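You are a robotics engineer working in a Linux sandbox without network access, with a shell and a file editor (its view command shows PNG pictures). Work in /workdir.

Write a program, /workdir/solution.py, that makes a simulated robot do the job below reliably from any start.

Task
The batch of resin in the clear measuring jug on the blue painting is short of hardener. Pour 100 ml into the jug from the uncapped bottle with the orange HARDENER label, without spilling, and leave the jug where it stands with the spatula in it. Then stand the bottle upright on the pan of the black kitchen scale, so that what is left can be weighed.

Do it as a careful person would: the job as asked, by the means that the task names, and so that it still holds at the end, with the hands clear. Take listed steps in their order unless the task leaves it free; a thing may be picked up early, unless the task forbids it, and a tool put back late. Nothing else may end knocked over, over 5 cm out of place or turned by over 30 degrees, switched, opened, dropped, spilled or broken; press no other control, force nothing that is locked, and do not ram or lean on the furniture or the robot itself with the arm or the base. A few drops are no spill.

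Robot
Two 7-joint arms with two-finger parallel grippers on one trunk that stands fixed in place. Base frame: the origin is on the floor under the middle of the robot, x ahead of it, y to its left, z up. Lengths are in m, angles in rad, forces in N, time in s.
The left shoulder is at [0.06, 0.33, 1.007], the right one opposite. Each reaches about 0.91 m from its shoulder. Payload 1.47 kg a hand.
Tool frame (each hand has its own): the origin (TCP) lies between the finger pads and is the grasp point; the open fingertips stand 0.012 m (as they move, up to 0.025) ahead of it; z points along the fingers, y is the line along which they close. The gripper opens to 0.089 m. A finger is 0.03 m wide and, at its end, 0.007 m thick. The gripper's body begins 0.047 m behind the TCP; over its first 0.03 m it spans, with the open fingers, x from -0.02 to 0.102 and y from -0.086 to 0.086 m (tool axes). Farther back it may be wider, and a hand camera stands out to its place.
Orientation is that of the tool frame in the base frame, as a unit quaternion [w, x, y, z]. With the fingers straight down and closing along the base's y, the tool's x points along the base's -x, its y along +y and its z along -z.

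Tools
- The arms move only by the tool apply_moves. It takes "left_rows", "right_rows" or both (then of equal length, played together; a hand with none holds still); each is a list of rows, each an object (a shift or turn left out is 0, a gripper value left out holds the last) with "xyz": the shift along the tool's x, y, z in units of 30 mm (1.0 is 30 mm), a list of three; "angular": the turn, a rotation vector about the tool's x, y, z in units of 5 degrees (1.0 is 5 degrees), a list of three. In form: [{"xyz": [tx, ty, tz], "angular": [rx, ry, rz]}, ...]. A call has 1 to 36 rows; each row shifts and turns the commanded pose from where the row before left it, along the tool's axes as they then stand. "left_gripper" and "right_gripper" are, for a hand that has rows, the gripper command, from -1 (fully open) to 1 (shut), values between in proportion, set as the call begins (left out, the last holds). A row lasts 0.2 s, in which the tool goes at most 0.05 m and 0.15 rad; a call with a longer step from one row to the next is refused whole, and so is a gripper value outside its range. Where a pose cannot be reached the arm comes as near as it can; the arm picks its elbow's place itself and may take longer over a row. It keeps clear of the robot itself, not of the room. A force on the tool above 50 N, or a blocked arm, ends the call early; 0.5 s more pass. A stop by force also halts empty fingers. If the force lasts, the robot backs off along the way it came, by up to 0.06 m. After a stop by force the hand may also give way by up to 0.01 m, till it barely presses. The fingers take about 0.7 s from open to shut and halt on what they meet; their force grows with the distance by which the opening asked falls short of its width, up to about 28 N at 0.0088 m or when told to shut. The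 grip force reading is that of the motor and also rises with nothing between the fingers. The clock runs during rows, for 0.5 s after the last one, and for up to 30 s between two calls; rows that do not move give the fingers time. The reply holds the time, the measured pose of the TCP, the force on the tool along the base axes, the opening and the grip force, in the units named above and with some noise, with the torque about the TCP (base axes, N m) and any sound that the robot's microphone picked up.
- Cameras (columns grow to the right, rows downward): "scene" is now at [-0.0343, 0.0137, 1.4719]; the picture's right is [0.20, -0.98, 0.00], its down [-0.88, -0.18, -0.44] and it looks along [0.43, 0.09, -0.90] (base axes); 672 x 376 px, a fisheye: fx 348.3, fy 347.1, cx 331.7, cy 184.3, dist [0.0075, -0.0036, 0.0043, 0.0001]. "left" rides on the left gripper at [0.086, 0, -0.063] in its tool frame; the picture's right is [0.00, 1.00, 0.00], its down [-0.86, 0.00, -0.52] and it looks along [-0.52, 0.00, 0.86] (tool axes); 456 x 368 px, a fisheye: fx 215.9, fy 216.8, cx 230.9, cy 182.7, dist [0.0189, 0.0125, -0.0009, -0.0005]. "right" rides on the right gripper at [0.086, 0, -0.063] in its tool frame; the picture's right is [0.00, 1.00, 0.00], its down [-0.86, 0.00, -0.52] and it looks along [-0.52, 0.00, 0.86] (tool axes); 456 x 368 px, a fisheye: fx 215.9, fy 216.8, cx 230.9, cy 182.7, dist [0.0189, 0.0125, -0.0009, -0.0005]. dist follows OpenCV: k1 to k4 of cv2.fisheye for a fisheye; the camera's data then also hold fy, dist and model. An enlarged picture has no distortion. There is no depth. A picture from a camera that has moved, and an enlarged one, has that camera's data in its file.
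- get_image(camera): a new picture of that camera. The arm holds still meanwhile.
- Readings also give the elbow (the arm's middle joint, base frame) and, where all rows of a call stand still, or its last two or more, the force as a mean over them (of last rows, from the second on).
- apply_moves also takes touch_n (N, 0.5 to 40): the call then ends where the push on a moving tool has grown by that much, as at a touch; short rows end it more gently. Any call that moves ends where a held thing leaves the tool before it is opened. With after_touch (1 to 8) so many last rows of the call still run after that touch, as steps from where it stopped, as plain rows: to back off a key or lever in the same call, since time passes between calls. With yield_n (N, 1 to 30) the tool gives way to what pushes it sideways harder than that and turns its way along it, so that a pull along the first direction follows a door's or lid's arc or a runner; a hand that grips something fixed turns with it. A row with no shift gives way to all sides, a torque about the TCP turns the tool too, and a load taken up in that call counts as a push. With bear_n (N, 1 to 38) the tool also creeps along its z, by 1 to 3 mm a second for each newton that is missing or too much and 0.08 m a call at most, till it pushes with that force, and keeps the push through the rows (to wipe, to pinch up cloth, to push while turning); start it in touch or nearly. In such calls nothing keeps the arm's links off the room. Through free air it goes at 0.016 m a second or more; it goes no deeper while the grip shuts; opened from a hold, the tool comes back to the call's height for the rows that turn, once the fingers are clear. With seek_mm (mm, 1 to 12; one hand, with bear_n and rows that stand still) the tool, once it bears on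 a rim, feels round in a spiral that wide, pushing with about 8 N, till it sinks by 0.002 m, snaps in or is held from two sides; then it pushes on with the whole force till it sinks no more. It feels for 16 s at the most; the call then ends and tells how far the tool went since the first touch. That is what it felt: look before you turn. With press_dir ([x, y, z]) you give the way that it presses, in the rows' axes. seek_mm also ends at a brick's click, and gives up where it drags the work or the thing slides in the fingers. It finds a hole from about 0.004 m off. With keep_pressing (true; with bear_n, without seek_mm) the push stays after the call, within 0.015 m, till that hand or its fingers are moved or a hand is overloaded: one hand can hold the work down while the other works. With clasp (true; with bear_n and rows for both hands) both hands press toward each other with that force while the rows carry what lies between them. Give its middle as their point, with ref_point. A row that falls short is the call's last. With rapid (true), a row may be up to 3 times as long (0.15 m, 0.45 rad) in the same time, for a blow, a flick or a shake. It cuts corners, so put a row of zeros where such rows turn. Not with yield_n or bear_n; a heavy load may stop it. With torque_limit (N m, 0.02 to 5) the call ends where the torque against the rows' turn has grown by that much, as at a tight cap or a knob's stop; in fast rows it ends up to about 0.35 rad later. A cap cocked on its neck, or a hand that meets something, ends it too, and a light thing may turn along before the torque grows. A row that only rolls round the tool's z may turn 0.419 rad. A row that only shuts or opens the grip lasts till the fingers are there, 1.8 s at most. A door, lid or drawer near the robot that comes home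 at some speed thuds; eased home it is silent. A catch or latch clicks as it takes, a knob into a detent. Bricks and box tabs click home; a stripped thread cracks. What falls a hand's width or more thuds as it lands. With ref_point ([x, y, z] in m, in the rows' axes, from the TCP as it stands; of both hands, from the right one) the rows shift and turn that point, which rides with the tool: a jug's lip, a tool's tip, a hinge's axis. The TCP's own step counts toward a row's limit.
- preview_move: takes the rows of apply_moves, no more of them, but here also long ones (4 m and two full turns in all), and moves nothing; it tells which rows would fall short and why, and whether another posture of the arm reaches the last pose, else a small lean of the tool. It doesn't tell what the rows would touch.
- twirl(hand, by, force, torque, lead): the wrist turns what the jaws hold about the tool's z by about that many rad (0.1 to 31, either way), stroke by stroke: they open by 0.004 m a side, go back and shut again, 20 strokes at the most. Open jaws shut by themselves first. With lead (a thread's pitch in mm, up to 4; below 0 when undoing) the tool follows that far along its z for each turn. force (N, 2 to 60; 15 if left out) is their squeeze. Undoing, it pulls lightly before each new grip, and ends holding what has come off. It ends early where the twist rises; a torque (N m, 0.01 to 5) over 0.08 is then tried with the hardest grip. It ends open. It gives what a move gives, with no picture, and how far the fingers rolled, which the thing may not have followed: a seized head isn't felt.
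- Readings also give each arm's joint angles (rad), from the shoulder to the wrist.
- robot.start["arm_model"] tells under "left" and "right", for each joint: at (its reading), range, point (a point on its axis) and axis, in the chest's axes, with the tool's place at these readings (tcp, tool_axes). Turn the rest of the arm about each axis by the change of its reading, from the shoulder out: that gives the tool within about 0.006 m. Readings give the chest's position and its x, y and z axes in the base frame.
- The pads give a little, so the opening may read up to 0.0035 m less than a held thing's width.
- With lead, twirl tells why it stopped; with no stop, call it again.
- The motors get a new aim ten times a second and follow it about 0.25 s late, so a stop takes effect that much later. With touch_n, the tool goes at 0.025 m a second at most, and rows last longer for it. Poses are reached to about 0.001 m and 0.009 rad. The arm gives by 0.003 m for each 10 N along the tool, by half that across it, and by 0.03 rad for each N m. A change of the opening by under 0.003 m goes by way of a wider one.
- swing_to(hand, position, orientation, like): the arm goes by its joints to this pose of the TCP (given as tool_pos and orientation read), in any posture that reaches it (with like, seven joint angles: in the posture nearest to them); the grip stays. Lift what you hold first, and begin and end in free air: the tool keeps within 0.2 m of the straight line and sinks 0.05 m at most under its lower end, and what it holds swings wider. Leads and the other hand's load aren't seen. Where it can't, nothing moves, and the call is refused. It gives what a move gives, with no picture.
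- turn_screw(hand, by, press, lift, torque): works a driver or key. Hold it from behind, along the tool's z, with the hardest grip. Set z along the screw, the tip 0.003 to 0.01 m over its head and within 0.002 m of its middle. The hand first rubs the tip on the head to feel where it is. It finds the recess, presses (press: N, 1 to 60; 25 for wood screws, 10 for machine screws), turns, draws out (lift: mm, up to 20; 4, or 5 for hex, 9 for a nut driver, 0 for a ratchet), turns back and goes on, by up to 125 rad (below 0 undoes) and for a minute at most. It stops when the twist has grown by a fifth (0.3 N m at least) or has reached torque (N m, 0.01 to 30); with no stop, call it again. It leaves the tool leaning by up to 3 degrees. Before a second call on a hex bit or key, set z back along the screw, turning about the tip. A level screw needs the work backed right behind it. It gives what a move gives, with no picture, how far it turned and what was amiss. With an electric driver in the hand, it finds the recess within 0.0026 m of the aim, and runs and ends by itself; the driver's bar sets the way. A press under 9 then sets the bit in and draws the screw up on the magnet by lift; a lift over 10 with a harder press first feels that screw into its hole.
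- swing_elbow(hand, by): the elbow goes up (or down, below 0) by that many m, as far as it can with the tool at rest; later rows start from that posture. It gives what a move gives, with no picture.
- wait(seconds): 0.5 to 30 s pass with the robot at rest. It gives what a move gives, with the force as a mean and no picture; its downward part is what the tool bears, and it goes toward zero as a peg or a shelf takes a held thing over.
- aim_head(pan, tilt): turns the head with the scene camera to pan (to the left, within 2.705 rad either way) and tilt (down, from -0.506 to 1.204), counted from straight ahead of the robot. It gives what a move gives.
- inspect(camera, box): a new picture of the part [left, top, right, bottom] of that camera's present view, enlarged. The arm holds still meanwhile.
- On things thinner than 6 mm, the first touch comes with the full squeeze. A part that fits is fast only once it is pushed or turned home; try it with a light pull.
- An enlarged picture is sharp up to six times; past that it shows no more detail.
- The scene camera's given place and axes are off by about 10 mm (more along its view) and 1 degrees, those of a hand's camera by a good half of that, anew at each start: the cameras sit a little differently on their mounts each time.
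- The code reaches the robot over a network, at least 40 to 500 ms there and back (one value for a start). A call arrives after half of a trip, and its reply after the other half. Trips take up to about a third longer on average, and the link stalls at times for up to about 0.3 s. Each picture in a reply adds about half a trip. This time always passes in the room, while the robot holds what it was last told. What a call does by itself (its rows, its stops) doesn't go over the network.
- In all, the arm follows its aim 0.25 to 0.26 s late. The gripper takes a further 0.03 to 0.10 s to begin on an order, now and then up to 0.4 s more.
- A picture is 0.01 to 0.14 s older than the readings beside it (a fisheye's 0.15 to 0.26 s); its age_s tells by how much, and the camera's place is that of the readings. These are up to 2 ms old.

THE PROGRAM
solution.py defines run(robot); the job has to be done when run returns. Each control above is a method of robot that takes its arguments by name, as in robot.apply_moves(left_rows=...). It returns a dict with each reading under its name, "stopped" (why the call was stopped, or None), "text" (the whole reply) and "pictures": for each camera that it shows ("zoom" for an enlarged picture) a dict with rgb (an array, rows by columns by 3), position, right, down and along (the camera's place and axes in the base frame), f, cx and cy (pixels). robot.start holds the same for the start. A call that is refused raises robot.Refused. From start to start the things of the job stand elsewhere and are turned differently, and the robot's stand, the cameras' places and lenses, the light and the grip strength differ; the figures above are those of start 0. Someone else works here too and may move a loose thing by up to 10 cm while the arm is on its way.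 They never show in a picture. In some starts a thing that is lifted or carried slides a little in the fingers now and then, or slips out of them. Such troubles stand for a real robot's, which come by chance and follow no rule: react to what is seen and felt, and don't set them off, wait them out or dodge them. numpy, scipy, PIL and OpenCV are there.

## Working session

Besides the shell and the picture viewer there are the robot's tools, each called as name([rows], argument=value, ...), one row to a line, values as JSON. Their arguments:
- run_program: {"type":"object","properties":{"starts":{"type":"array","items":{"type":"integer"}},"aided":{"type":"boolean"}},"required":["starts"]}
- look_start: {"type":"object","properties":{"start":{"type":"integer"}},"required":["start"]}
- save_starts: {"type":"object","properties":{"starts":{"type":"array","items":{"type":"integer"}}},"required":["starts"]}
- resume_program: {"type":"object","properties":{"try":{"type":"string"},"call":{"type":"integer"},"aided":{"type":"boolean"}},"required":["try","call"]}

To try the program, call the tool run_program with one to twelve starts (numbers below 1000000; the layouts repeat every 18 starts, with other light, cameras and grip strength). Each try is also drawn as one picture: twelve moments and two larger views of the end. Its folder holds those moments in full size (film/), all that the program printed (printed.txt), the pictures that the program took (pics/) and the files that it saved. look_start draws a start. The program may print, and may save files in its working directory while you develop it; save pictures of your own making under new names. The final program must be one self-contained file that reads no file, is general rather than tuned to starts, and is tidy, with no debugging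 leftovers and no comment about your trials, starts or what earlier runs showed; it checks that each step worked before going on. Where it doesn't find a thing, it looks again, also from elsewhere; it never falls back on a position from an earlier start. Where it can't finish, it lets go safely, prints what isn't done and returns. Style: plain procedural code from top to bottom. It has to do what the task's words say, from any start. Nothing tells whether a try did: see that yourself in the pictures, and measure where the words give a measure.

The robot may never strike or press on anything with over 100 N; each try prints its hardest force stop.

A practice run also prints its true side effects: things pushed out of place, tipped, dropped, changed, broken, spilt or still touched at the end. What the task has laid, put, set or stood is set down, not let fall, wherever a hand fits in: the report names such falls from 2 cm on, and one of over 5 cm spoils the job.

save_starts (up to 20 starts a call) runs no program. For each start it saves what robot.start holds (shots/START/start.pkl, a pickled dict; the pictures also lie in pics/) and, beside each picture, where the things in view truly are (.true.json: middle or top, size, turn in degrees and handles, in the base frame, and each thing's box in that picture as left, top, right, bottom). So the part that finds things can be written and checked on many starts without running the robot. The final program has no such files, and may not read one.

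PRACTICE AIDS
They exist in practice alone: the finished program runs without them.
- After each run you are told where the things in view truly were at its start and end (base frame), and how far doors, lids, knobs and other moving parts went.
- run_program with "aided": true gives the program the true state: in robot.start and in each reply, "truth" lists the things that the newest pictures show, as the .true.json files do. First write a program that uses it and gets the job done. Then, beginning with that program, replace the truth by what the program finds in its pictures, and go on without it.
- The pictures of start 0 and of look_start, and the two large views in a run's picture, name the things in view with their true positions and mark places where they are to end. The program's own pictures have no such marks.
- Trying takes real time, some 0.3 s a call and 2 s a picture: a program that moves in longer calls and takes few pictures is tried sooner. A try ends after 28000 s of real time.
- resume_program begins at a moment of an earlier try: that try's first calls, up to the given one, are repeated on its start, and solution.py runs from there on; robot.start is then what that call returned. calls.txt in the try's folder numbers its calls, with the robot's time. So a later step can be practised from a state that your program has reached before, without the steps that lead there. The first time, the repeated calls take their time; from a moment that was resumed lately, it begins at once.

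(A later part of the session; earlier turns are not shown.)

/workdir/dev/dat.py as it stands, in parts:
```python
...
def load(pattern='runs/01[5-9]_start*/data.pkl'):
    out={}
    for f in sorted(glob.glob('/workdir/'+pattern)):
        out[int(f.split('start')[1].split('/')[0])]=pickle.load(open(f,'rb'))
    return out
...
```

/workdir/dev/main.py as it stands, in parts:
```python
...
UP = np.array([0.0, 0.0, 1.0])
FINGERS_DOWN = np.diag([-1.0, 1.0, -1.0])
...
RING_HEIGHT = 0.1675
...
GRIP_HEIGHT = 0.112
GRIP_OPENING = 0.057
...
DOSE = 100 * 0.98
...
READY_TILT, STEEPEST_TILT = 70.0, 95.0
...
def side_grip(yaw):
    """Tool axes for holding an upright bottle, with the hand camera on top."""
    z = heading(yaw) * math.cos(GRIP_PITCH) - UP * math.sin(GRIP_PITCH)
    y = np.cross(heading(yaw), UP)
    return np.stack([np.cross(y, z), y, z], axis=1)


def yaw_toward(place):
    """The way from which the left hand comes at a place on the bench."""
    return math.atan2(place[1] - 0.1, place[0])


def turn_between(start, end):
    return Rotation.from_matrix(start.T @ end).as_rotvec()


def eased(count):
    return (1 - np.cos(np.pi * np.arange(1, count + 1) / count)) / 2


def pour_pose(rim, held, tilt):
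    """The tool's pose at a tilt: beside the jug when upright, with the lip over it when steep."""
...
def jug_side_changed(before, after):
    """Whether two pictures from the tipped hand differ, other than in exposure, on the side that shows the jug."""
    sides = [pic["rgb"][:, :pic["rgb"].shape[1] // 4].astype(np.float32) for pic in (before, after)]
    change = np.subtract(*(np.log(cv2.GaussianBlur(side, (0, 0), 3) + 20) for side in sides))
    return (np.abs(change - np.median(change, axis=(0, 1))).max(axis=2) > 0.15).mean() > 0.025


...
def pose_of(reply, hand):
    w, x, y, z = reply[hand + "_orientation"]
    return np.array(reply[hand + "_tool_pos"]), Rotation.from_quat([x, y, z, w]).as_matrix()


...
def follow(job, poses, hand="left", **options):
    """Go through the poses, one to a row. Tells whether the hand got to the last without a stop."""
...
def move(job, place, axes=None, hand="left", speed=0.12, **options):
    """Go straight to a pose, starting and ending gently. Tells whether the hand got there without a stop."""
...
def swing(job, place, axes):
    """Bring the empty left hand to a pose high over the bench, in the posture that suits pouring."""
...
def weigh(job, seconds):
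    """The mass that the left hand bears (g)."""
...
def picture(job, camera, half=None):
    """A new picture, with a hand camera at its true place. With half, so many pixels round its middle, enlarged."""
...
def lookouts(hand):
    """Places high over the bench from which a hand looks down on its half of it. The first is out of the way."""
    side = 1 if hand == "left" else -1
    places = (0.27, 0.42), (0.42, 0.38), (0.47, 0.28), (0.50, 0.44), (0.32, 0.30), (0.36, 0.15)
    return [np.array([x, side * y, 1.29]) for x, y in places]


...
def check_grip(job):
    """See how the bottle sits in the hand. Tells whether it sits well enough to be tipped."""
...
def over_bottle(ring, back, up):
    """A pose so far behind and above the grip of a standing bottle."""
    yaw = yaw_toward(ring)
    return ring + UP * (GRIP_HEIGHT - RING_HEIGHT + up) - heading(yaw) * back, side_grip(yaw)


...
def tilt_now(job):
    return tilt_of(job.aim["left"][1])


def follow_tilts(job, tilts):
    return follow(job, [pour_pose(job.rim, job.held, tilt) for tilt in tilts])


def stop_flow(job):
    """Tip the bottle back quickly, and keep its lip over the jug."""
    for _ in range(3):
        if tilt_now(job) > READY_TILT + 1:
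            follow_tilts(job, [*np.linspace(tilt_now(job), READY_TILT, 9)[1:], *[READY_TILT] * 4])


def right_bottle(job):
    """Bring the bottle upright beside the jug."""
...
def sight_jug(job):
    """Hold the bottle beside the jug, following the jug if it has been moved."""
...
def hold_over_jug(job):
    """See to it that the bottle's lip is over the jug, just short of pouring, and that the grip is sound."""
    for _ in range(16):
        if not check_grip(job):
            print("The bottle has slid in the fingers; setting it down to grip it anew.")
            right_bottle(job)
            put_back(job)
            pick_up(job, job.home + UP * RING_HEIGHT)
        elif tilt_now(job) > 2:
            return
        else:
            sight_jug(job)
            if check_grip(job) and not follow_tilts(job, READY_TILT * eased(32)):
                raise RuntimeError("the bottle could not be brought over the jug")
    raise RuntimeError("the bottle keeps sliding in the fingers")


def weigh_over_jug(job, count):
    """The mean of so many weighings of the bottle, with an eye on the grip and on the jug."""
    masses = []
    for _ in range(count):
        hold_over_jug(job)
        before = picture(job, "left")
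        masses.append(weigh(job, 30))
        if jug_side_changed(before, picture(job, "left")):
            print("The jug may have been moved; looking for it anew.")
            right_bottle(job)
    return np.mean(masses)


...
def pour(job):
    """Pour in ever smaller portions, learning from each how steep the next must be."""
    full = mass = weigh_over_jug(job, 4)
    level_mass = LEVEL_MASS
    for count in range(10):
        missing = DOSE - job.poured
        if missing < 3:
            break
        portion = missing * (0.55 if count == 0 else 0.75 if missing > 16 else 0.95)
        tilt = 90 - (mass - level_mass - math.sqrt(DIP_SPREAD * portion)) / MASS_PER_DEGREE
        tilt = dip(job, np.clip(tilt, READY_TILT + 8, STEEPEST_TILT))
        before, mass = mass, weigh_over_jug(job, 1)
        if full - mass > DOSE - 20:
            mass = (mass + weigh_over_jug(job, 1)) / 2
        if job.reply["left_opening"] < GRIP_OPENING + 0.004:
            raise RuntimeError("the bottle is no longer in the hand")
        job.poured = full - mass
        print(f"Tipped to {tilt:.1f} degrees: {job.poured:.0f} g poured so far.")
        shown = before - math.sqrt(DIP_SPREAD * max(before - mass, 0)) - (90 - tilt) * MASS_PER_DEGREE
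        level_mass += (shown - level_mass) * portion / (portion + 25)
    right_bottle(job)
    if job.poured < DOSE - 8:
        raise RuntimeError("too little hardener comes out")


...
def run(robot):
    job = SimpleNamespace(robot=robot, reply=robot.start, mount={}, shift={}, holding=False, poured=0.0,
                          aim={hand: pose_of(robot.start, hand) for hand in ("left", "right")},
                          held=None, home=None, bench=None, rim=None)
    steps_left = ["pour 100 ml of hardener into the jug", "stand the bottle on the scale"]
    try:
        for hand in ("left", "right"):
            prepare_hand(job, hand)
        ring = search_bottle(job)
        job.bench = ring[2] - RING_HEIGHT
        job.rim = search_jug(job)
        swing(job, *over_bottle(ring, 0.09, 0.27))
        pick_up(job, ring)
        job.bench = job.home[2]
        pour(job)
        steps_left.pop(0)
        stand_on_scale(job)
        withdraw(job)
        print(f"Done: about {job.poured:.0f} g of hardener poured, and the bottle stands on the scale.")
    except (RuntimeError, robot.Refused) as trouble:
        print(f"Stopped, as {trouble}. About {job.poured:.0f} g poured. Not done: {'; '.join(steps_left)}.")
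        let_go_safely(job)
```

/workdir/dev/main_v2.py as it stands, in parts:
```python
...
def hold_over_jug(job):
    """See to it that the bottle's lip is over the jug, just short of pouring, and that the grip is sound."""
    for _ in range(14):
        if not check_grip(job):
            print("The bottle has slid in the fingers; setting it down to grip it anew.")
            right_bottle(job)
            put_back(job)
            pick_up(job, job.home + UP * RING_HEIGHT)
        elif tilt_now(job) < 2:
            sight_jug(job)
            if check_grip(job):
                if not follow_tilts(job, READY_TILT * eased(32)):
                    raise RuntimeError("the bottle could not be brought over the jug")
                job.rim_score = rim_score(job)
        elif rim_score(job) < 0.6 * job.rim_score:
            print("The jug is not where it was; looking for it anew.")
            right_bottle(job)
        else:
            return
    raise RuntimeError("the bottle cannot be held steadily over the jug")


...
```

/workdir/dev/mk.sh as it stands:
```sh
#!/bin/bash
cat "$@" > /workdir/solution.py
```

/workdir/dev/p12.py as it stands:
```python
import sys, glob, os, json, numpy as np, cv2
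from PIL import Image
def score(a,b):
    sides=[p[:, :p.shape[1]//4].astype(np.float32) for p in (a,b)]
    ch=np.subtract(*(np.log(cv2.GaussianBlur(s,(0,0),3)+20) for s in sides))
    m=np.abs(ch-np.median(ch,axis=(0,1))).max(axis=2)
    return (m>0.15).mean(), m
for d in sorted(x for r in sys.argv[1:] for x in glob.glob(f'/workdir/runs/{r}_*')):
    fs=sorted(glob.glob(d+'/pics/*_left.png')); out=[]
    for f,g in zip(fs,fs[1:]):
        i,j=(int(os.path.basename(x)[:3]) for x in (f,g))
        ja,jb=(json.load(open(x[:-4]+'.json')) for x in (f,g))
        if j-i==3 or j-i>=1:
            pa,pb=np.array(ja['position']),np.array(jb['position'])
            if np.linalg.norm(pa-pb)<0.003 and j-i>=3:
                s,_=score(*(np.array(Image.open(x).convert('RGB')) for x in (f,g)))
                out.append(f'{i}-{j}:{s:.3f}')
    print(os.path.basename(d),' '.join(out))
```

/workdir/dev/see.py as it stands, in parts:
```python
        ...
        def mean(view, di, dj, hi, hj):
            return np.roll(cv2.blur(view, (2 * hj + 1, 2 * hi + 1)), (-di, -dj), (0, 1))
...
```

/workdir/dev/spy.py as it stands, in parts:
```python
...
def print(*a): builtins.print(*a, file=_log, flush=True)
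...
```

```bash
cd /workdir && cp dev/main.py dev/main_v5.py && python3 - <<'EOF'
p='dev/main.py'
s=open(p).read()
def rep(a,b):
    global s
    assert s.count(a)==1,(a,s.count(a))
    s=s.replace(a,b)
rep("""    sides = [pic["rgb"][:, :pic["rgb"].shape[1] // 4].astype(np.float32) for pic in (before, after)]
    change = np.subtract(*(np.log(cv2.GaussianBlur(side, (0, 0), 3) + 20) for side in sides))
    return (np.abs(change - np.median(change, axis=(0, 1))).max(axis=2) > 0.15).mean() > 0.025
""","""    sides = [pic["rgb"][:, :pic["rgb"].shape[1] // 4].astype(np.float32) for pic in (before, after)]
    shades = [np.log(cv2.GaussianBlur(side, (0, 0), 3) / side.mean(axis=(0, 1)) + 0.2) for side in sides]
    return (np.abs(shades[0] - shades[1]).max(axis=2) > 0.15).mean() > 0.025
""")
rep("""        elif tilt_now(job) > 2:
            return
        else:
            sight_jug(job)
            if check_grip(job) and not follow_tilts(job, READY_TILT * eased(32)):
                raise RuntimeError("the bottle could not be brought over the jug")
    raise RuntimeError("the bottle keeps sliding in the fingers")
""","""        elif tilt_now(job) < 2:
            sight_jug(job)
            if check_grip(job) and not follow_tilts(job, READY_TILT * eased(32)):
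                raise RuntimeError("the bottle could not be brought over the jug")
            job.jug_view = None
        else:
            before, job.jug_view = job.jug_view, picture(job, "left")
            if before is None or not jug_side_changed(before, job.jug_view):
                return
            print("The jug may have been moved; looking for it anew.")
            right_bottle(job)
    raise RuntimeError("the bottle cannot be held steady over the jug")
""")
rep("""    \"\"\"The mean of so many weighings of the bottle, with an eye on the grip and on the jug.\"\"\"
    masses = []
    for _ in range(count):
        hold_over_jug(job)
        before = picture(job, "left")
        masses.append(weigh(job, 30))
        if jug_side_changed(before, picture(job, "left")):
            print("The jug may have been moved; looking for it anew.")
            right_bottle(job)
    return np.mean(masses)
""","""    \"\"\"So many weighings of the bottle, all in the same pose, with an eye on the grip and on the jug.\"\"\"
    masses = []
    for _ in range(count):
        hold_over_jug(job)
        masses.append(weigh(job, 30))
    if job.reply["left_opening"] < GRIP_OPENING + 0.004:
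        raise RuntimeError("the bottle is no longer in the hand")
    return masses
""")
rep("""    full = mass = weigh_over_jug(job, 4)
""","""    full = mass = np.mean(weigh_over_jug(job, 4))
""")
rep("""        if missing < 3:
            break
        portion = missing * (0.55 if count == 0 else 0.75 if missing > 16 else 0.95)
""","""        if missing < 2.5:
            break
        portion = missing * (0.55 if count == 0 else 0.75)
""")
rep("""        before, mass = mass, weigh_over_jug(job, 1)
        if full - mass > DOSE - 20:
            mass = (mass + weigh_over_jug(job, 1)) / 2
        if job.reply["left_opening"] < GRIP_OPENING + 0.004:
            raise RuntimeError("the bottle is no longer in the hand")
        job.poured = full - mass
""","""        masses = weigh_over_jug(job, 1)
        if full - masses[0] > DOSE - 20:
            masses += weigh_over_jug(job, 2)
        before, mass = mass, np.mean(masses)
        job.poured = full - mass
""")
rep("held=None, home=None, bench=None, rim=None)","held=None, home=None, bench=None, rim=None, jug_view=None)")
open(p,'w').write(s)
EOF
python3 - <<'EOF'
import re
s=open('/workdir/dev/p12.py').read()
s=s.replace("""    ch=np.subtract(*(np.log(cv2.GaussianBlur(s,(0,0),3)+20) for s in sides))
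    m=np.abs(ch-np.median(ch,axis=(0,1))).max(axis=2)""","""    ch=np.subtract(*(np.log(cv2.GaussianBlur(s,(0,0),3)/s.mean(axis=(0,1))+.2) for s in sides))
    m=np.abs(ch).max(axis=2)""").replace("<0.003 and","<0.02 and")
open('/workdir/dev/p12.py','w').write(s)
EOF
python3 dev/p12.py 019; awk 'length>120' dev/main.py
```

```text
019_start108 2-12:0.000 45-50:0.000 52-57:0.000 59-64:0.000 66-71:0.000 72-77:0.002 78-83:0.000 84-88:0.005 89-95:0.000 97-102:0.000 103-107:0.008 108-112:0.000 114-118:0.000
019_start109 2-12:0.000 49-54:0.000 56-61:0.000 63-68:0.000 70-75:0.000 76-81:0.006 82-87:0.000 88-92:0.013 94-99:0.000 101-105:0.000 106-111:0.001 112-116:0.000 125-129:0.000
019_start110 2-12:0.000 45-50:0.000 52-57:0.000 59-64:0.000 66-71:0.000 72-77:0.000 78-83:0.000 84-88:0.000 89-95:0.000 97-102:0.000 103-107:0.012 108-112:0.000 114-118:0.000 119-124:0.001 125-129:0.000 131-135:0.000
019_start111 2-12:0.000 88-93:0.000 95-100:0.000 102-107:0.000 109-114:0.000 115-119:0.009 120-126:0.000 127-131:0.000 132-136:0.000 138-142:0.000 143-148:0.010 149-153:0.000 155-159:0.000
019_start112 2-12:0.000 46-51:0.000 53-58:0.000 60-65:0.000 67-72:0.000 73-78:0.030 79-84:0.000 85-90:0.000 91-96:0.000 98-102:0.000 103-108:0.012 109-113:0.000 115-119:0.000
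019_start113 2-12:0.000 45-50:0.000 52-57:0.000 59-64:0.000 66-71:0.000 72-77:0.040 78-83:0.000 84-88:0.019 89-95:0.000 97-102:0.000 103-107:0.075 108-112:0.000 114-118:0.000
```

```bash
cd /workdir && cat > dev/p14.py <<'EOF'
import sys, glob, os, json, numpy as np
from PIL import Image
np.set_printoptions(precision=1,suppress=True,linewidth=200)
for d in ('019_start113','019_start112','019_start108'):
    fs=sorted(glob.glob(f'/workdir/runs/{d}/pics/*_left.json')); last=None; print(d)
    for f in fs:
        j=json.load(open(f)); p=np.array(j['position'])*1000
        if j['right'][2]>0.8 and (last is None or np.linalg.norm(p-last)>0.3): print('  ',os.path.basename(f),p,np.array(j['along'])*100); last=p
rows=[]
for d,ks in (('019_start113',(45,72,77,84,88,103,107)),):
    ims=[np.array(Image.open(f'/workdir/runs/{d}/pics/{k:03d}_left.png').convert('RGB'))[140:,110:350] for k in ks]
    rows.append(np.hstack(ims))
Image.fromarray(np.vstack(rows)).save('/workdir/view/chg.png')
EOF
python3 dev/p14.py
```

```text
019_start113
   044_left.json [ 505.6  378.  1196.3] [ 34.  -89.2 -29.9]
   077_left.json [ 507.7  380.5 1196.5] [ 33.1 -89.7 -29.4]
   088_left.json [ 506.5  380.7 1197.2] [ 33.9 -89.1 -30. ]
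   107_left.json [ 511.4  381.3 1198.4] [ 33.5 -89.4 -29.9]
019_start112
   045_left.json [ 403.6  429.7 1197.5] [ 33.6 -89.2 -30.2]
   078_left.json [ 406.7  431.  1196.8] [ 33.3 -89.5 -29.7]
   091_left.json [ 406.6  431.  1197.1] [ 33.3 -89.6 -29.5]
   108_left.json [ 405.2  430.6 1196.6] [ 33.3 -89.5 -29.5]
019_start108
   044_left.json [ 508.1  376.9 1195.8] [ 32.9 -89.5 -30. ]
   077_left.json [ 508.7  377.5 1195.6] [ 33.2 -89.5 -29.8]
   088_left.json [ 507.9  377.3 1195.3] [ 33.2 -89.5 -29.8]
   107_left.json [ 507.6  376.8 1195.7] [ 33.  -89.5 -30. ]
```

View /workdir/view/chg.png

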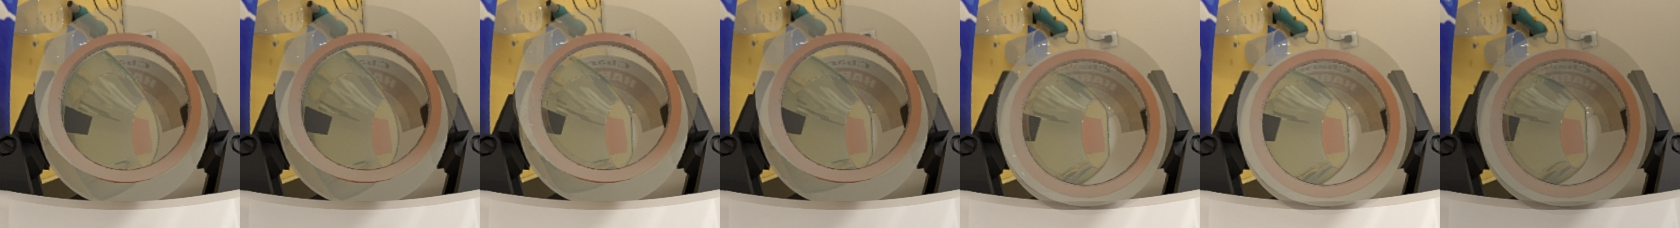

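```bash
cd /workdir && python3 - <<'EOF'
p='dev/main.py'
s=open(p).read()
a='print("The jug may have been moved; looking for it anew.")'
assert s.count(a)==1
s=s.replace(a,'print("The view of the jug has changed; looking for it anew.")')
open(p,'w').write(s)
EOF
cat > dev/fault2.py <<'EOF'

# ---- fault injection
_N = {}
def _count(k): _N[k] = _N.get(k, 0) + 1; return _N[k]
def _say(what, v): print("  INJECT", what); return v
_run2 = run
def run(robot):
    global find_pan, jug_side_changed, find_ring, check_grip, dip
    b = [t for t in robot.start["truth"] if t["name"] == "hardener bottle"][0]["centre"]
    case = {515: "A", 525: "B", 461: "C"}.get(round(b[0] * 1000), "")
    fp, jc, cg, dp = find_pan, jug_side_changed, check_grip, dip
    def dip(job, tilt):
        r = dp(job, tilt); _count("dip"); return r
    if case == "A":
        def find_pan(pic, near, reach):
            c = fp(pic, near, reach)
            if pic.get("model") != "fisheye" and _count("zoom") == 1: return _say("pan off", c + [0, .05, 0])
            return c
    if case == "B":
        def jug_side_changed(a, b):
            return _say("changed", True) if _N.get("dip") == 1 and _count("once") == 2 else jc(a, b)
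        def find_pan(pic, near, reach):
            if _count("pan") == 3: return _say("no pan", None)
            return fp(pic, near, reach)
    if case == "C":
        def check_grip(job):
            return _say("slid", cg(job) and False) if _N.get("dip") == 2 and _count("once") == 2 else cg(job)
    _run2(robot)
EOF
sh dev/mk.sh dev/main.py dev/spy.py dev/fault2.py; python3 -m py_compile solution.py; rm -rf __pycache__
```

```text
(no output)
```

run_program(starts=[37,39,53], aided=true)

```text
start 37: the program ran to its end; ended at 692 s after 150 calls; force stops 0; side effects: none; picture: runs/020_start37/film.png
truly, at the start (base frame, m): hardener bottle middle [0.515, -0.123, 0.951], turned 72.0 degrees; measuring jug middle [0.491, 0.341, 1.009], turned -90.0 degrees; kitchen scale pan top [0.488, -0.37, 0.878], turned -90.0 degrees; silicone spatula middle [0.526, 0.312, 1.048], turned -106.0 degrees; mixing cup middle [0.4, -0.2, 0.906], turned -90.0 degrees; stand cup middle [0.399, 0.127, 0.89], turned -70.0 degrees
truly, at the end (base frame, m): hardener bottle middle [0.524, -0.127, 0.951], turned 81.0 degrees; measuring jug middle [0.491, 0.341, 1.009], turned -90.0 degrees; kitchen scale pan top [0.488, -0.37, 0.878], turned -90.0 degrees; stand cup middle [0.399, 0.127, 0.89], turned -70.0 degrees; lid middle [0.47, -0.55, 1.038], turned -115.0 degrees; silicone spatula middle [0.525, 0.312, 1.048], turned -106.0 degrees; notched spreader middle [0.421, -0.046, 0.861], turned -98.0 degrees; mixing cup middle [0.4, -0.2, 0.906], turned -90.0 degrees; stand cup middle [0.615, 0.145, 0.89], turned -10.0 degrees; mixing cup middle [0.655, 0.023, 0.906], turned -90.0 degrees; mixing cup middle [0.62, -0.1, 0.906], turned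 -90.0 degrees; resin bottle middle [0.47, -0.55, 0.951], turned -115.0 degrees; kitchen scale tare button middle [0.384, -0.425, 0.879], slid to -0.0 (shut 0.0, open 0.002); lid middle [0.37, -0.5, 0.868], turned -90.0 degrees
truly, parts that move: kitchen scale tare button slides from 0 (shut) to 2 (open) mm: -0 at the start, -0 to -0 on the way, -0 at the end; fourth drawer slides from 0 (shut) to 360 (open) mm: 0 at the start, 0 to 0 on the way, 0 at the end; heat gun switch slides from 0 (shut) to 12 (open) mm: 0 at the start, 0 to 0 on the way, 0 at the end; alcohol spray bottle trigger turns from 0 (shut) to 20 (open) degrees: -0 at the start, -0 to -0 on the way, -0 at the end; dial turns from 0 (shut) to 355 (open) degrees: 0 at the start, 0 to 0 on the way, 0 at the end

start 39: the program ran to its end; ended at 698 s after 185 calls; force stops 0; side effects: none; picture: runs/020_start39/film.png
truly, at the start (base frame, m): hardener bottle middle [0.525, 0.064, 0.951], turned 95.0 degrees; measuring jug middle [0.491, 0.441, 1.009], turned -90.0 degrees; kitchen scale pan top [0.488, -0.27, 0.878], turned -90.0 degrees; silicone spatula middle [0.526, 0.412, 1.048], turned -106.0 degrees; mixing cup middle [0.4, -0.1, 0.906], turned -90.0 degrees; stand cup middle [0.399, 0.227, 0.89], turned -70.0 degrees
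truly, at the end (base frame, m): hardener bottle middle [0.494, -0.284, 0.969], turned 67.0 degrees; measuring jug middle [0.491, 0.441, 1.009], turned -90.0 degrees; kitchen scale pan top [0.488, -0.27, 0.878], turned -90.0 degrees; lid middle [0.47, -0.45, 1.038], turned -115.0 degrees; mixing cup middle [0.4, -0.1, 0.906], turned -90.0 degrees; notched spreader middle [0.421, 0.054, 0.861], turned -98.0 degrees; stand cup middle [0.399, 0.227, 0.89], turned -70.0 degrees; mixing cup middle [0.62, 0.0, 0.906], turned -90.0 degrees; resin bottle middle [0.47, -0.45, 0.951], turned -115.0 degrees; mixing cup middle [0.655, 0.123, 0.906], turned -90.0 degrees; silicone spatula middle [0.525, 0.412, 1.048], turned -106.0 degrees; lid middle [0.37, -0.4, 0.868], turned -90.0 degrees; kitchen scale tare button middle [0.384, -0.325, 0.879], slid to -0.0 (shut 0.0, open 0.002); stand cup middle [0.615, 0.245, 0.89], turned -10.0 degrees
truly, parts that move: kitchen scale tare button slides from 0 (shut) to 2 (open) mm: -0 at the start, -0 to -0 on the way, -0 at the end; fourth drawer slides from 0 (shut) to 360 (open) mm: 0 at the start, 0 to 0 on the way, 0 at the end; heat gun switch slides from 0 (shut) to 12 (open) mm: 0 at the start, 0 to 0 on the way, 0 at the end; alcohol spray bottle trigger turns from 0 (shut) to 20 (open) degrees: -0 at the start, -0 to -0 on the way, -0 at the end; dial turns from 0 (shut) to 355 (open) degrees: 0 at the start, 0 to 0 on the way, 0 at the end; fifth drawer slides from 0 (shut) to 360 (open) mm: 0 at the start, 0 to 0 on the way, 0 at the end

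start 53: the program ran to its end; ended at 697 s after 170 calls; force stops 0; side effects: none; picture: runs/020_start53/film.png
truly, at the start (base frame, m): hardener bottle middle [0.461, 0.109, 0.951], turned 90.0 degrees; measuring jug middle [0.441, 0.441, 1.009], turned -89.0 degrees; kitchen scale pan top [0.438, -0.27, 0.878], turned -90.0 degrees; lid middle [0.42, -0.45, 1.038], turned -115.0 degrees; silicone spatula middle [0.476, 0.412, 1.048], turned -106.0 degrees; resin bottle middle [0.42, -0.45, 0.951], turned -115.0 degrees; stand cup middle [0.349, 0.227, 0.89], turned -70.0 degrees; kitchen scale tare button middle [0.334, -0.325, 0.879], slid to -0.0 (shut 0.0, open 0.002); lid middle [0.32, -0.4, 0.868], turned -90.0 degrees; kitchen scale middle [0.42, -0.27, 0.869], turned -90.0 degrees
truly, at the end (base frame, m): hardener bottle middle [0.43, -0.273, 0.969], turned 45.0 degrees; measuring jug middle [0.441, 0.441, 1.009], turned -89.0 degrees; lid middle [0.42, -0.45, 1.038], turned -115.0 degrees; mixing cup middle [0.35, -0.1, 0.906], turned -90.0 degrees; notched spreader middle [0.371, 0.054, 0.861], turned -98.0 degrees; stand cup middle [0.349, 0.227, 0.89], turned -70.0 degrees; mixing cup middle [0.57, 0.0, 0.906], turned -90.0 degrees; resin bottle middle [0.42, -0.45, 0.951], turned -115.0 degrees; mixing cup middle [0.605, 0.123, 0.906], turned -90.0 degrees; silicone spatula middle [0.475, 0.412, 1.048], turned -106.0 degrees; lid middle [0.32, -0.4, 0.868], turned -90.0 degrees; stand cup middle [0.565, 0.245, 0.89], turned -10.0 degrees; kitchen scale tare button middle [0.334, -0.325, 0.879], slid to -0.0 (shut 0.0, open 0.002)
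truly, parts that move: kitchen scale tare button slides from 0 (shut) to 2 (open) mm: -0 at the start, -0 to -0 on the way, -0 at the end; fourth drawer slides from 0 (shut) to 360 (open) mm: 0 at the start, 0 to 0 on the way, 0 at the end; alcohol spray bottle trigger turns from 0 (shut) to 20 (open) degrees: -0 at the start, -0 to -0 on the way, -0 at the end; heat gun switch slides from 0 (shut) to 12 (open) mm: 0 at the start, 0 to 0 on the way, 0 at the end; dial turns from 0 (shut) to 355 (open) degrees: 0 at the start, 0 to 0 on the way, 0 at the end; fifth drawer slides from 0 (shut) to 360 (open) mm: 0 at the start, 0 to 0 on the way, 0 at the end
```

```bash
cd /workdir && for s in 37 39 53; do echo "== $s"; cut -c1-170 runs/020_start$s/log.txt; done
```

```text
== 37
  shift left [2.7 1.8 3.3]
  shift right [-7.5 -6.9  3.9]
  ring 0.62 [ 518. -124. 1037.] err [ 2.9 -1.2 10.3] 11.0
  rim 0.29 [ 489.  328. 1079.] err [-3.7  4.8 -0.4] 12.4
  rim 0.32 [ 491.  327. 1084.] err [-2.   3.6  4.8] 14.9
  ring 0.55 [ 514. -122. 1028.] err [-1.2  0.8  1.5] 24.5
  ring 0.61 [ 514. -122. 1029.] err [-1.4  0.9  1.9] 26.7
  ring 0.63 [ 514. -122. 1027.] err [-1.3  1.2  0.3] 28.3
  held 0.46 [ 1.5  0.1 -0.6] tilt 0 open 0.0888 0.1 32.1
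  rim 0.51 [ 495.  323. 1079.] err [ 1.9 -0.6  0.3] 44.6
  peak 87.22 87.54 [-0.1 -0.1 -0.7] [0.89, -0.866, -1.087, 2.796, -1.216, -0.506, 1.82] 182.6
Tipped to 87.5 degrees: 57 g poured so far.
  peak 88.29 88.27 [-0.6 -1.  -0.8] [0.887, -0.853, -1.091, 2.8, -1.211, -0.534, 1.826] 225.2
Tipped to 88.3 degrees: 86 g poured so far.
  peak 87.16 87.2 [-0.5 -0.9  0.2] [0.88, -0.853, -1.082, 2.793, -1.229, -0.518, 1.836] 330.8
Tipped to 87.2 degrees: 95 g poured so far.
  peak 86.04 86.26 [-0.9 -0.9 -0.4] [0.878, -0.855, -1.079, 2.786, -1.255, -0.508, 1.848] 436.3
Tipped to 86.3 degrees: 95 g poured so far.
  peak 86.12 86.18 [-0.7 -0.2 -0.5] [0.867, -0.84, -1.077, 2.779, -1.274, -0.524, 1.871] 542.1
  held 0.48 [-0.1  0.1 -0.6] tilt 70 open 0.0688 27.8 548.6
Tipped to 86.2 degrees: 99 g poured so far.
  pan [ 488. -375.  878.] err [-0.3 -5.3 -0.2] 650.9
  pan [ 487. -378.  878.] err [-0.6 -7.5 -0.2] 655.3
  held 0.41 [-2.8  0.2 -1.6] tilt 1 open 0.068 28.0 659.7
  SHORT left [ 489. -380. 1101.] [-16.8 125.7  29.6] [-7.2 -0.   4.4] [-1.634, -1.169, 1.196, 0.862, -1.576, -1.063, 3.06]
  SHORT left [ 489. -380. 1101.] [-16.6 121.1  27.7] [-6.9 -0.   4.1] [-1.651, -1.169, 1.201, 0.826, -1.574, -1.061, 3.077]
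Stopped, as the left hand did not get to [ 0.5 -0.4  1.1]. About 99 g poured. Not done: stand the bottle on the scale.
  held 0.38 [-7.5  0.8 -5.6] tilt 3 open 0.0672 27.4 668.8
  STOP apply_moves stopped in row 16 (left hand): the force on the tool changed by as muc 674.7 [-0.1, 0.4, -2.9]
  weigh 2 261.0 677.3
  weigh 2 161.1 680.6
  weigh 2 -251.8 684.0
== 39
  shift left [-5.4  1.2  5.1]
  shift right [-5.7  4.5  3.6]
  ring 0.57 [ 503.   68. 1037.] err [-21.9   4.4  10.3] 11.1
  rim 0.24 [ 344.  400. 1101.] err [-148.9  -23.1   22.1] 12.5
  rim 0.33 [ 489.  419. 1086.] err [-3.7 -4.2  7.3] 15.4
  rim 0.4 [ 492.  422. 1076.] err [-0.7 -1.6 -2.9] 17.9
  ring 0.48 [ 528.   63. 1023.] err [ 3.2 -0.7 -3.7] 28.5
  ring 0.62 [ 526.   63. 1028.] err [ 0.8 -1.1  1. ] 31.1
  ring 0.64 [ 526.   62. 1028.] err [ 0.6 -1.6  1.4] 32.6
  held 0.48 [-1.3  2.6 -1.4] tilt 0 open 0.0886 0.0 36.4
  held 0.49 [ -1.6   0.1 -28. ] tilt 0 open 0.0678 21.6 40.1
The bottle slipped; setting it down to grip it anew.
  weigh 2 376.1 43.1
  STOP apply_moves stopped in row 4 (left hand): the force on the tool changed by as much 44.5 [0.7, 0.1, -3.4]
  weigh 2 381.2 47.1
  weigh 2 154.9 50.6
  weigh 2 21.4 54.1
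  ring 0.53 [ 527.   60. 1026.] err [ 2.  -1.3 -1.4] 60.4
  ring 0.61 [ 526.   60. 1027.] err [ 0.7 -1.3  0.1] 62.6
  ring 0.64 [ 526.   60. 1027.] err [ 1.1 -1.3  0.3] 64.1
  held 0.49 [-1.3  0.5 -1.4] tilt 0 open 0.0886 0.1 68.0
  held 0.49 [-0.7 -0.  -1.4] tilt 0 open 0.0681 21.3 71.8
  rim 0.46 [ 492.  421. 1080.] err [-0.6 -3.   1.1] 80.6
  held 0.5 [-2.  -0.  -3.2] tilt 0 open 0.067 21.6 80.6
  peak 87.19 86.95 [-0.1  1.2 -0. ] [0.974, -1.709, -1.22, 2.766, -0.974, 0.295, 1.218] 220.4
Tipped to 86.9 degrees: 57 g poured so far.
  INJECT changed
The view of the jug has changed; looking for it anew.
  rim 0.45 [ 492.  421. 1079.] err [-0.9 -2.3  0.3] 267.7
  held 0.45 [-5.  -0.  -6.7] tilt 70 open 0.067 21.8 275.5
  peak 87.84 87.65 [-0.3 -0.5 -0.8] [0.986, -1.717, -1.236, 2.758, -0.988, 0.29, 1.222] 280.4
The view of the jug has changed; looking for it anew.
  rim 0.44 [ 492.  419. 1081.] err [-0.9 -4.1  2.5] 296.0
Tipped to 87.6 degrees: 80 g poured so far.
  peak 87.37 86.99 [-0.9 -0.7 -0.7] [0.991, -1.714, -1.225, 2.754, -0.998, 0.295, 1.232] 404.0
The view of the jug has changed; looking for it anew.
  rim 0.43 [ 493.  420. 1080.] err [ 0.  -3.8  1.4] 419.6
Tipped to 87.0 degrees: 92 g poured so far.
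  peak 86.35 86.37 [-0.8 -0.7 -1. ] [0.991, -1.707, -1.225, 2.752, -1.004, 0.298, 1.23] 527.4
Tipped to 86.4 degrees: 97 g poured so far.
  pan [ 489. -273.  878.] err [ 0.5 -3.4 -0.2] 637.4
  pan [ 488. -276.  878.] err [-0.1 -6.4 -0.2] 642.3
  INJECT no pan
  pan [ 488. -272.  878.] err [ 0.5 -2.3 -0.2] 661.4
  pan [ 487. -277.  878.] err [-0.6 -6.6 -0.2] 666.0
  held 0.43 [ -8.7   0.1 -22.1] tilt 4 open 0.067 21.7 675.7
  STOP apply_moves stopped in row 16 (left hand): the force on the tool changed by as muc 681.3 [-0.5, 0.4, -2.7]
  weigh 2 240.6 683.9
  weigh 2 39.8 687.4
  ring 0.55 [ 495. -286. 1047.] err [ 1.1 -1.6  1.7] 692.3
  pan [ 491. -268.  878.] err [ 2.9  2.2 -0.2] 692.3
Done: about 97 g of hardener poured, and the bottle stands on the scale.
== 53
  shift left [-14.1  -5.1  19.5]
  shift right [ 4.8 -1.5 -6.3]
  ring 0.6 [ 457.  116. 1046.] err [-4.5  7.3 19.2] 10.5
  rim 0.33 [ 440.  426. 1080.] err [-3.5  2.8  1. ] 12.4
  rim 0.48 [ 441.  425. 1078.] err [-1.8  1.3 -0.7] 15.6
  ring 0.58 [ 461.  107. 1031.] err [ 0.4 -2.3  3.7] 26.4
  ring 0.64 [ 462.  107. 1027.] err [ 1.2 -1.8 -0.1] 29.1
  ring 0.64 [ 461.  108. 1028.] err [ 0.2 -0.8  1. ] 31.3
  held 0.4 [-1.2  1.3 -1.3] tilt 0 open 0.0888 0.1 35.5
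  held 0.4 [-1.7  0.7 -1.9] tilt 0 open 0.0693 21.6 39.9
  rim 0.49 [ 443.  419. 1077.] err [ 0.5 -4.8 -1.9] 49.8
  held 0.36 [-3.9  0.8 -1.3] tilt 70 open 0.0693 22.2 123.2
  peak 87.24 86.69 [ 1.4 -0.2 -0.7] [0.785, -1.808, -1.178, 2.906, -0.829, 0.37, 1.129] 194.1
The view of the jug has changed; looking for it anew.
  rim 0.46 [ 444.  424. 1073.] err [ 0.9  0.2 -6.1] 211.1
Tipped to 86.7 degrees: 55 g poured so far.
  peak 87.82 87.22 [ 1.7  0.5 -0.5] [0.784, -1.841, -1.204, 2.897, -0.848, 0.398, 1.126] 257.8
  INJECT slid
The bottle has slid in the fingers; setting it down to grip it anew.
  STOP apply_moves stopped in row 16 (left hand): the force on the tool changed by as muc 315.1 [0.5, 1.0, -2.3]
  weigh 2 254.8 317.9
  weigh 2 -258.9 321.8
  ring 0.58 [ 467.  106. 1030.] err [ 0.7 -2.3  2.5] 329.2
  ring 0.64 [ 467.  106. 1028.] err [ 0.5 -1.7  0.8] 331.9
  ring 0.65 [ 466.  107. 1028.] err [ 0.4 -0.7  1.1] 334.0
  held 0.39 [ 0.4  1.2 -1.9] tilt 0 open 0.0888 0.1 338.4
  rim 0.47 [ 444.  418. 1078.] err [ 0.9 -5.2 -1.3] 352.3
Tipped to 87.2 degrees: 84 g poured so far.
  peak 86.6 86.62 [-0.4  1.2 -1.5] [0.756, -1.827, -1.164, 2.916, -0.798, 0.4, 1.114] 431.5
Tipped to 86.6 degrees: 90 g poured so far.
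  peak 86.25 86.33 [-0.1  0.6 -0.4] [0.759, -1.826, -1.155, 2.915, -0.806, 0.401, 1.126] 541.8
Tipped to 86.3 degrees: 96 g poured so far.
  pan [ 432. -275.  879.] err [-6.3 -4.9  0.5] 655.3
  pan [ 432. -270.  879.] err [-5.8  0.   0.5] 660.2
  pan [ 432. -273.  879.] err [-5.9 -3.   0.5] 673.5
  STOP apply_moves stopped in row 17 (left hand): the force on the tool changed by as muc 682.6 [0.1, 0.4, -0.8]
  weigh 2 54.0 685.4
  ring 0.6 [ 430. -275. 1046.] err [ 0.4 -1.5  1.3] 690.5
  pan [ 435. -273.  879.] err [-2.9 -3.3  0.5] 690.5
Done: about 96 g of hardener poured, and the bottle stands on the scale.
```

```bash
cd /workdir && cat dev/kin.py; python3 - <<'EOF'
import pickle
S=pickle.load(open('/workdir/shots/1/start.pkl','rb'))
m=S['arm_model']['left']
print(m if not isinstance(m,dict) else {k:v for k,v in m.items()})
EOF
tail -32 runs/020_start37/calls.txt; ls runs/020_start37/film
```

```text
import sys; sys.path.insert(0,'/workdir/dev')
from lib import *
def arm_of(start, hand):
    m = start["arm_model"][hand]
    C = np.array(start["chest axes"], float).T
    o = np.array(start["chest position"], float)
    ax = np.array(m["axis"]) @ C.T
    U,_,Vt = np.linalg.svd(C @ np.array(m["tool_axes"]).T)
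    return dict(at=np.array(m["at"]), range=np.array(m["range"]), point=np.array(m["point"]) @ C.T + o,
                axis=ax/np.linalg.norm(ax,axis=1)[:,None], tcp=C @ np.array(m["tcp"]) + o, R=U@Vt)
def rodr(a, t):
    K = np.array([[0, -a[2], a[1]], [a[2], 0, -a[0]], [-a[1], a[0], 0]])
    return np.eye(3) + math.sin(t) * K + (1 - math.cos(t)) * K @ K
def fk(A, q):
    R = np.eye(3); t = np.zeros(3); P = []; W = []
    for i in range(7):
        P.append(R @ A["point"][i] + t); W.append(R @ A["axis"][i])
        Q = rodr(A["axis"][i], q[i] - A["at"][i])
        t = R @ (A["point"][i] - Q @ A["point"][i]) + t
        R = R @ Q
    return R @ A["tcp"] + t, R @ A["R"], np.array(P), np.array(W)
def ik(A, p, R, q, it=100):
    q = np.array(q, float)
    for _ in range(it):
        p1, R1, P, W = fk(A, q)
        e = np.r_[p - p1, 0.3*Rot.from_matrix(R @ R1.T).as_rotvec()]
        if np.linalg.norm(e) < 1e-4: return q, True
        J = np.r_[np.cross(W, p1 - P).T, 0.3*W.T]
        dq = J.T @ np.linalg.solve(J @ J.T + 1e-4 * np.eye(6), e)
        dq *= min(1, 0.3 / np.abs(dq).max())
        q = np.clip(q + dq, A["range"][:, 0] + 0.02, A["range"][:, 1] - 0.02)
    return q, False
if __name__ == '__main__':
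    np.set_printoptions(precision=2, suppress=True, linewidth=200)
    s = pickle.load(open('/workdir/shots/0/start.pkl', 'rb'))
    A = arm_of(s, 'left')
    s4 = pickle.load(open('/workdir/shots/17/start.pkl', 'rb'))
    print(fk(A, s4['left_joint angles'])[:2], s4['left_tool_pos'])
    print(fk(A, np.zeros(7)))
    for k in range(18):
        d=pickle.load(open(f'/workdir/shots/{k}/start.pkl', 'rb')); print(k, d['left_joint angles'], d['right_joint angles'])
    rng = np.random.default_rng(0)
    p = np.array([0.55, -0.1, 0.97]); R = side_R(-0.6, 0.3)
    out = []
    for k in range(60):
        q, ok = ik(A, p, R, rng.uniform(A['range'][:, 0], A['range'][:, 1]))
        if ok:
            P = fk(A, q)[2]
            if P[3][2] > 1.15: out.append((q, P[3], P[4]))
    for q, e, w in sorted(out, key=lambda a: a[0][4]): print(q, e, w)
{'at': [0.70232, -0.12514, 0.07278, 1.20026, 0.0103, 2.06595, -2.36248], 'range': [[-3.05433, 3.05433], [-2.02458, 2.05949], [-3.05433, 3.05433], [-0.05236, 3.15905], [-3.05433, 3.05433], [-1.65806, 3.10669], [-3.05433, 3.05433]], 'point': [[0.06, 0.33, 0.0], [0.06, 0.33, 0.0], [0.0321, 0.3536, 0.2907], [0.0693, 0.3171, 0.2972], [0.2569, 0.1306, 0.5282], [0.2569, 0.1306, 0.5282], [0.311, 0.0772, 0.4312]], 'axis': [[0.0, 0.0, -1.0], [0.646, 0.7633, 0.0], [0.0952, -0.0806, -0.9922], [0.6994, 0.7147, 0.0091], [-0.6259, 0.6185, -0.4752], [0.7029, 0.7113, 0.0], [0.0, 0.0, 1.0]], 'slides': [False, False, False, False, False, False, False], 'tcp': [0.311, 0.0772, 0.2814], 'tool_axes': [[-1.0, 0.0002, 0.0], [0.0002, 1.0, 0.0], [0.0, 0.0, -1.0]]}
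119 580.1 s wait
120 580.1 s get_image
121 580.3 s get_image
122 595.9 s wait
123 611.5 s wait
124 611.6 s get_image
125 611.8 s get_image
126 627.4 s wait
127 643.0 s wait
128 650.0 s apply_moves
129 650.9 s apply_moves
130 651.0 s get_image
131 655.3 s apply_moves
132 655.4 s get_image
133 659.7 s apply_moves
134 659.9 s get_image
135 665.2 s apply_moves
136 666.2 s apply_moves
137 668.8 s apply_moves
138 668.9 s get_image
139 670.9 s apply_moves
140 674.7 s apply_moves
141 677.3 s wait
142 678.0 s apply_moves
143 680.6 s wait
144 681.4 s apply_moves
145 684.0 s wait
146 686.2 s apply_moves
147 688.9 s apply_moves
148 692.1 s apply_moves
149 692.2 s get_image
150 692.3 s inspect
00_0s.png
01_23s.png
02_45s.png
03_83s.png
04_131s.png
05_189s.png
06_248s.png
07_311s.png
08_385s.png
09_474s.png
10_612s.png
11_692s.png
```

View /workdir/runs/020_start37/film.png

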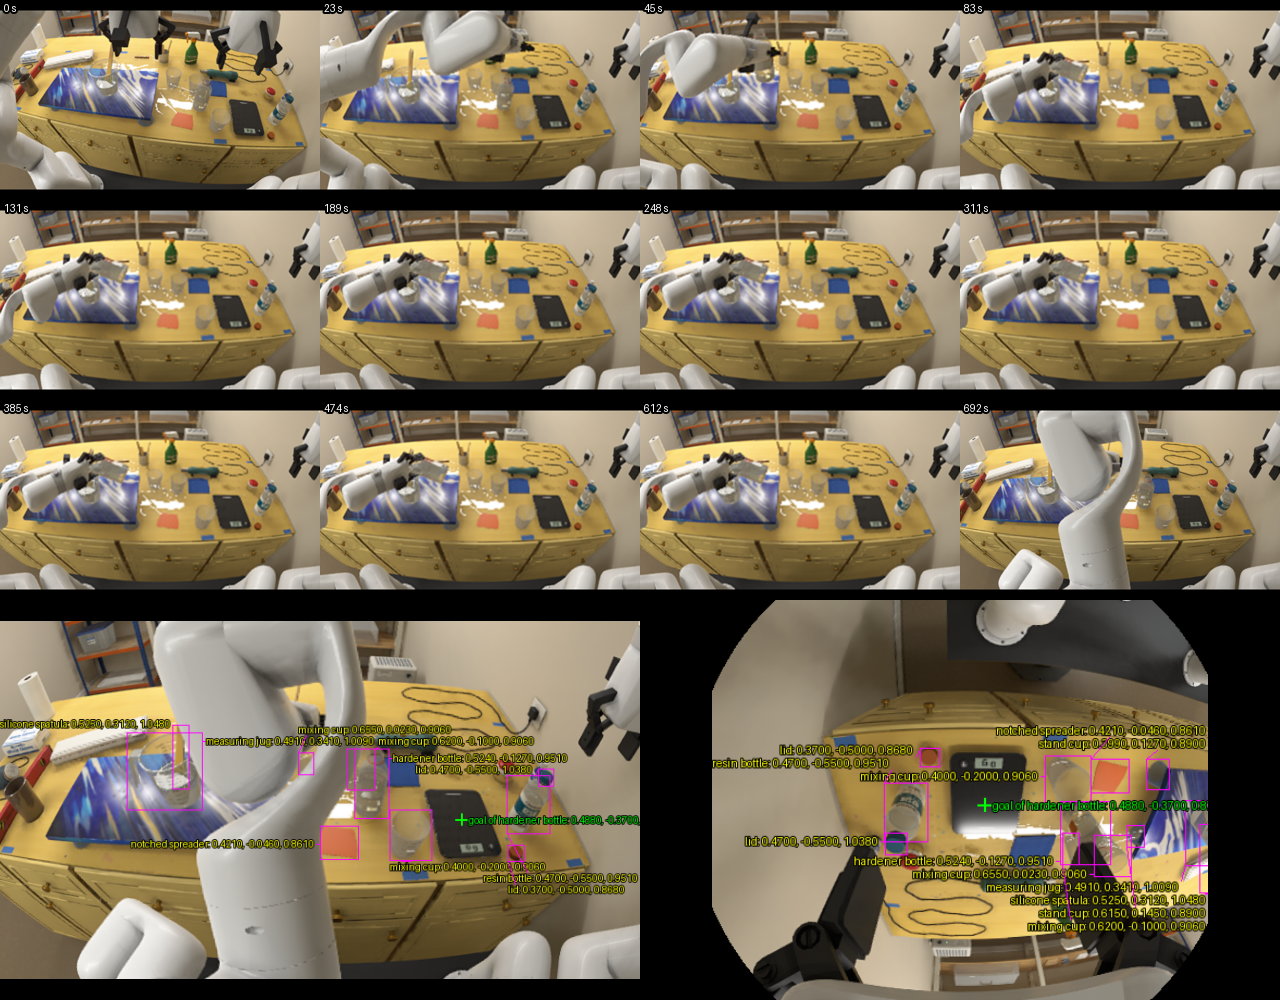

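```bash
cd /workdir
cat > dev/dry.py <<'EOF'

# ---- dry run with an empty hand
np.set_printoptions(precision=2, suppress=True, linewidth=200)
_log = open("log.txt", "a")
import builtins
def print(*a): builtins.print(*a, file=_log, flush=True)
def J(job, tag): print(tag.ljust(10), np.array(job.reply["left_joint angles"]), np.array(job.reply["left_elbow"]), np.array(job.reply["left_tool_pos"]))
def pieces(job, place, axes, n, tag):
    start, start_axes = job.aim["left"]
    turn = turn_between(start_axes, axes)
    seconds = np.pi / 2 * max(np.linalg.norm(place - start) / .12, np.linalg.norm(turn) / 0.4)
    shares = eased(int(np.clip(math.ceil(seconds / 0.2), 2, 36)))
    poses = [(start + (place - start) * s, start_axes @ Rotation.from_rotvec(turn * s).as_matrix()) for s in shares]
    for k in range(0, len(poses), n):
        ok = follow(job, poses[k:k + n]); J(job, tag + ("" if ok else "!"))
        if not ok: return False
    return True
def run(robot):
    job = SimpleNamespace(robot=robot, reply=robot.start, mount={}, shift={}, holding=False, poured=0.0,
                          aim={hand: pose_of(robot.start, hand) for hand in ("left", "right")})
    T = {t["name"]: t for t in robot.start["truth"]}
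    rng = np.random.default_rng(int(robot.start["pictures"]["scene"]["rgb"].sum()))
    ring = np.array(T["hardener bottle"]["centre"]) + [0, 0, .076]
    pan = np.array(T["kitchen scale pan"]["top"]); job.rim = pan + [.005, .6935, .201] + rng.normal(0, .002, 3)
    job.held = side_grip(0).T @ (UP * (RING_HEIGHT - GRIP_HEIGHT) + rng.normal(0, .002, 3) * [1, 0, 1])
    for hand in ("left", "right"): move(job, lookouts(hand)[0], FINGERS_DOWN, hand, speed=.2)
    J(job, "look")
    swing(job, *over_bottle(ring, 0.09, 0.27)); J(job, "swing")
    for b, u in ((.09, .17), (.035, .05), (0, 0), (0, .13)): move(job, *over_bottle(ring, b, u))
    J(job, "lifted")
    move(job, *pour_pose(job.rim, job.held, 0)); J(job, "beside")
    follow_tilts(job, READY_TILT * eased(32)); J(job, "ready")
    for tilt in (87, 88, 87, 86, 86):
        follow_tilts(job, [*np.linspace(READY_TILT, tilt - 5, 7)[1:], *np.linspace(tilt - 5, tilt, 7)[1:], *[tilt] * 7])
        stop_flow(job); J(job, "dipped")
    right_bottle(job); J(job, "upright")
    axes = side_grip(yaw_toward(pan))
    pieces(job, pan + UP * (RING_HEIGHT + .11) - axes @ job.held, axes, 4, "carry")
EOF
sh dev/mk.sh dev/main.py dev/dry.py
```

```text
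(no output)
```

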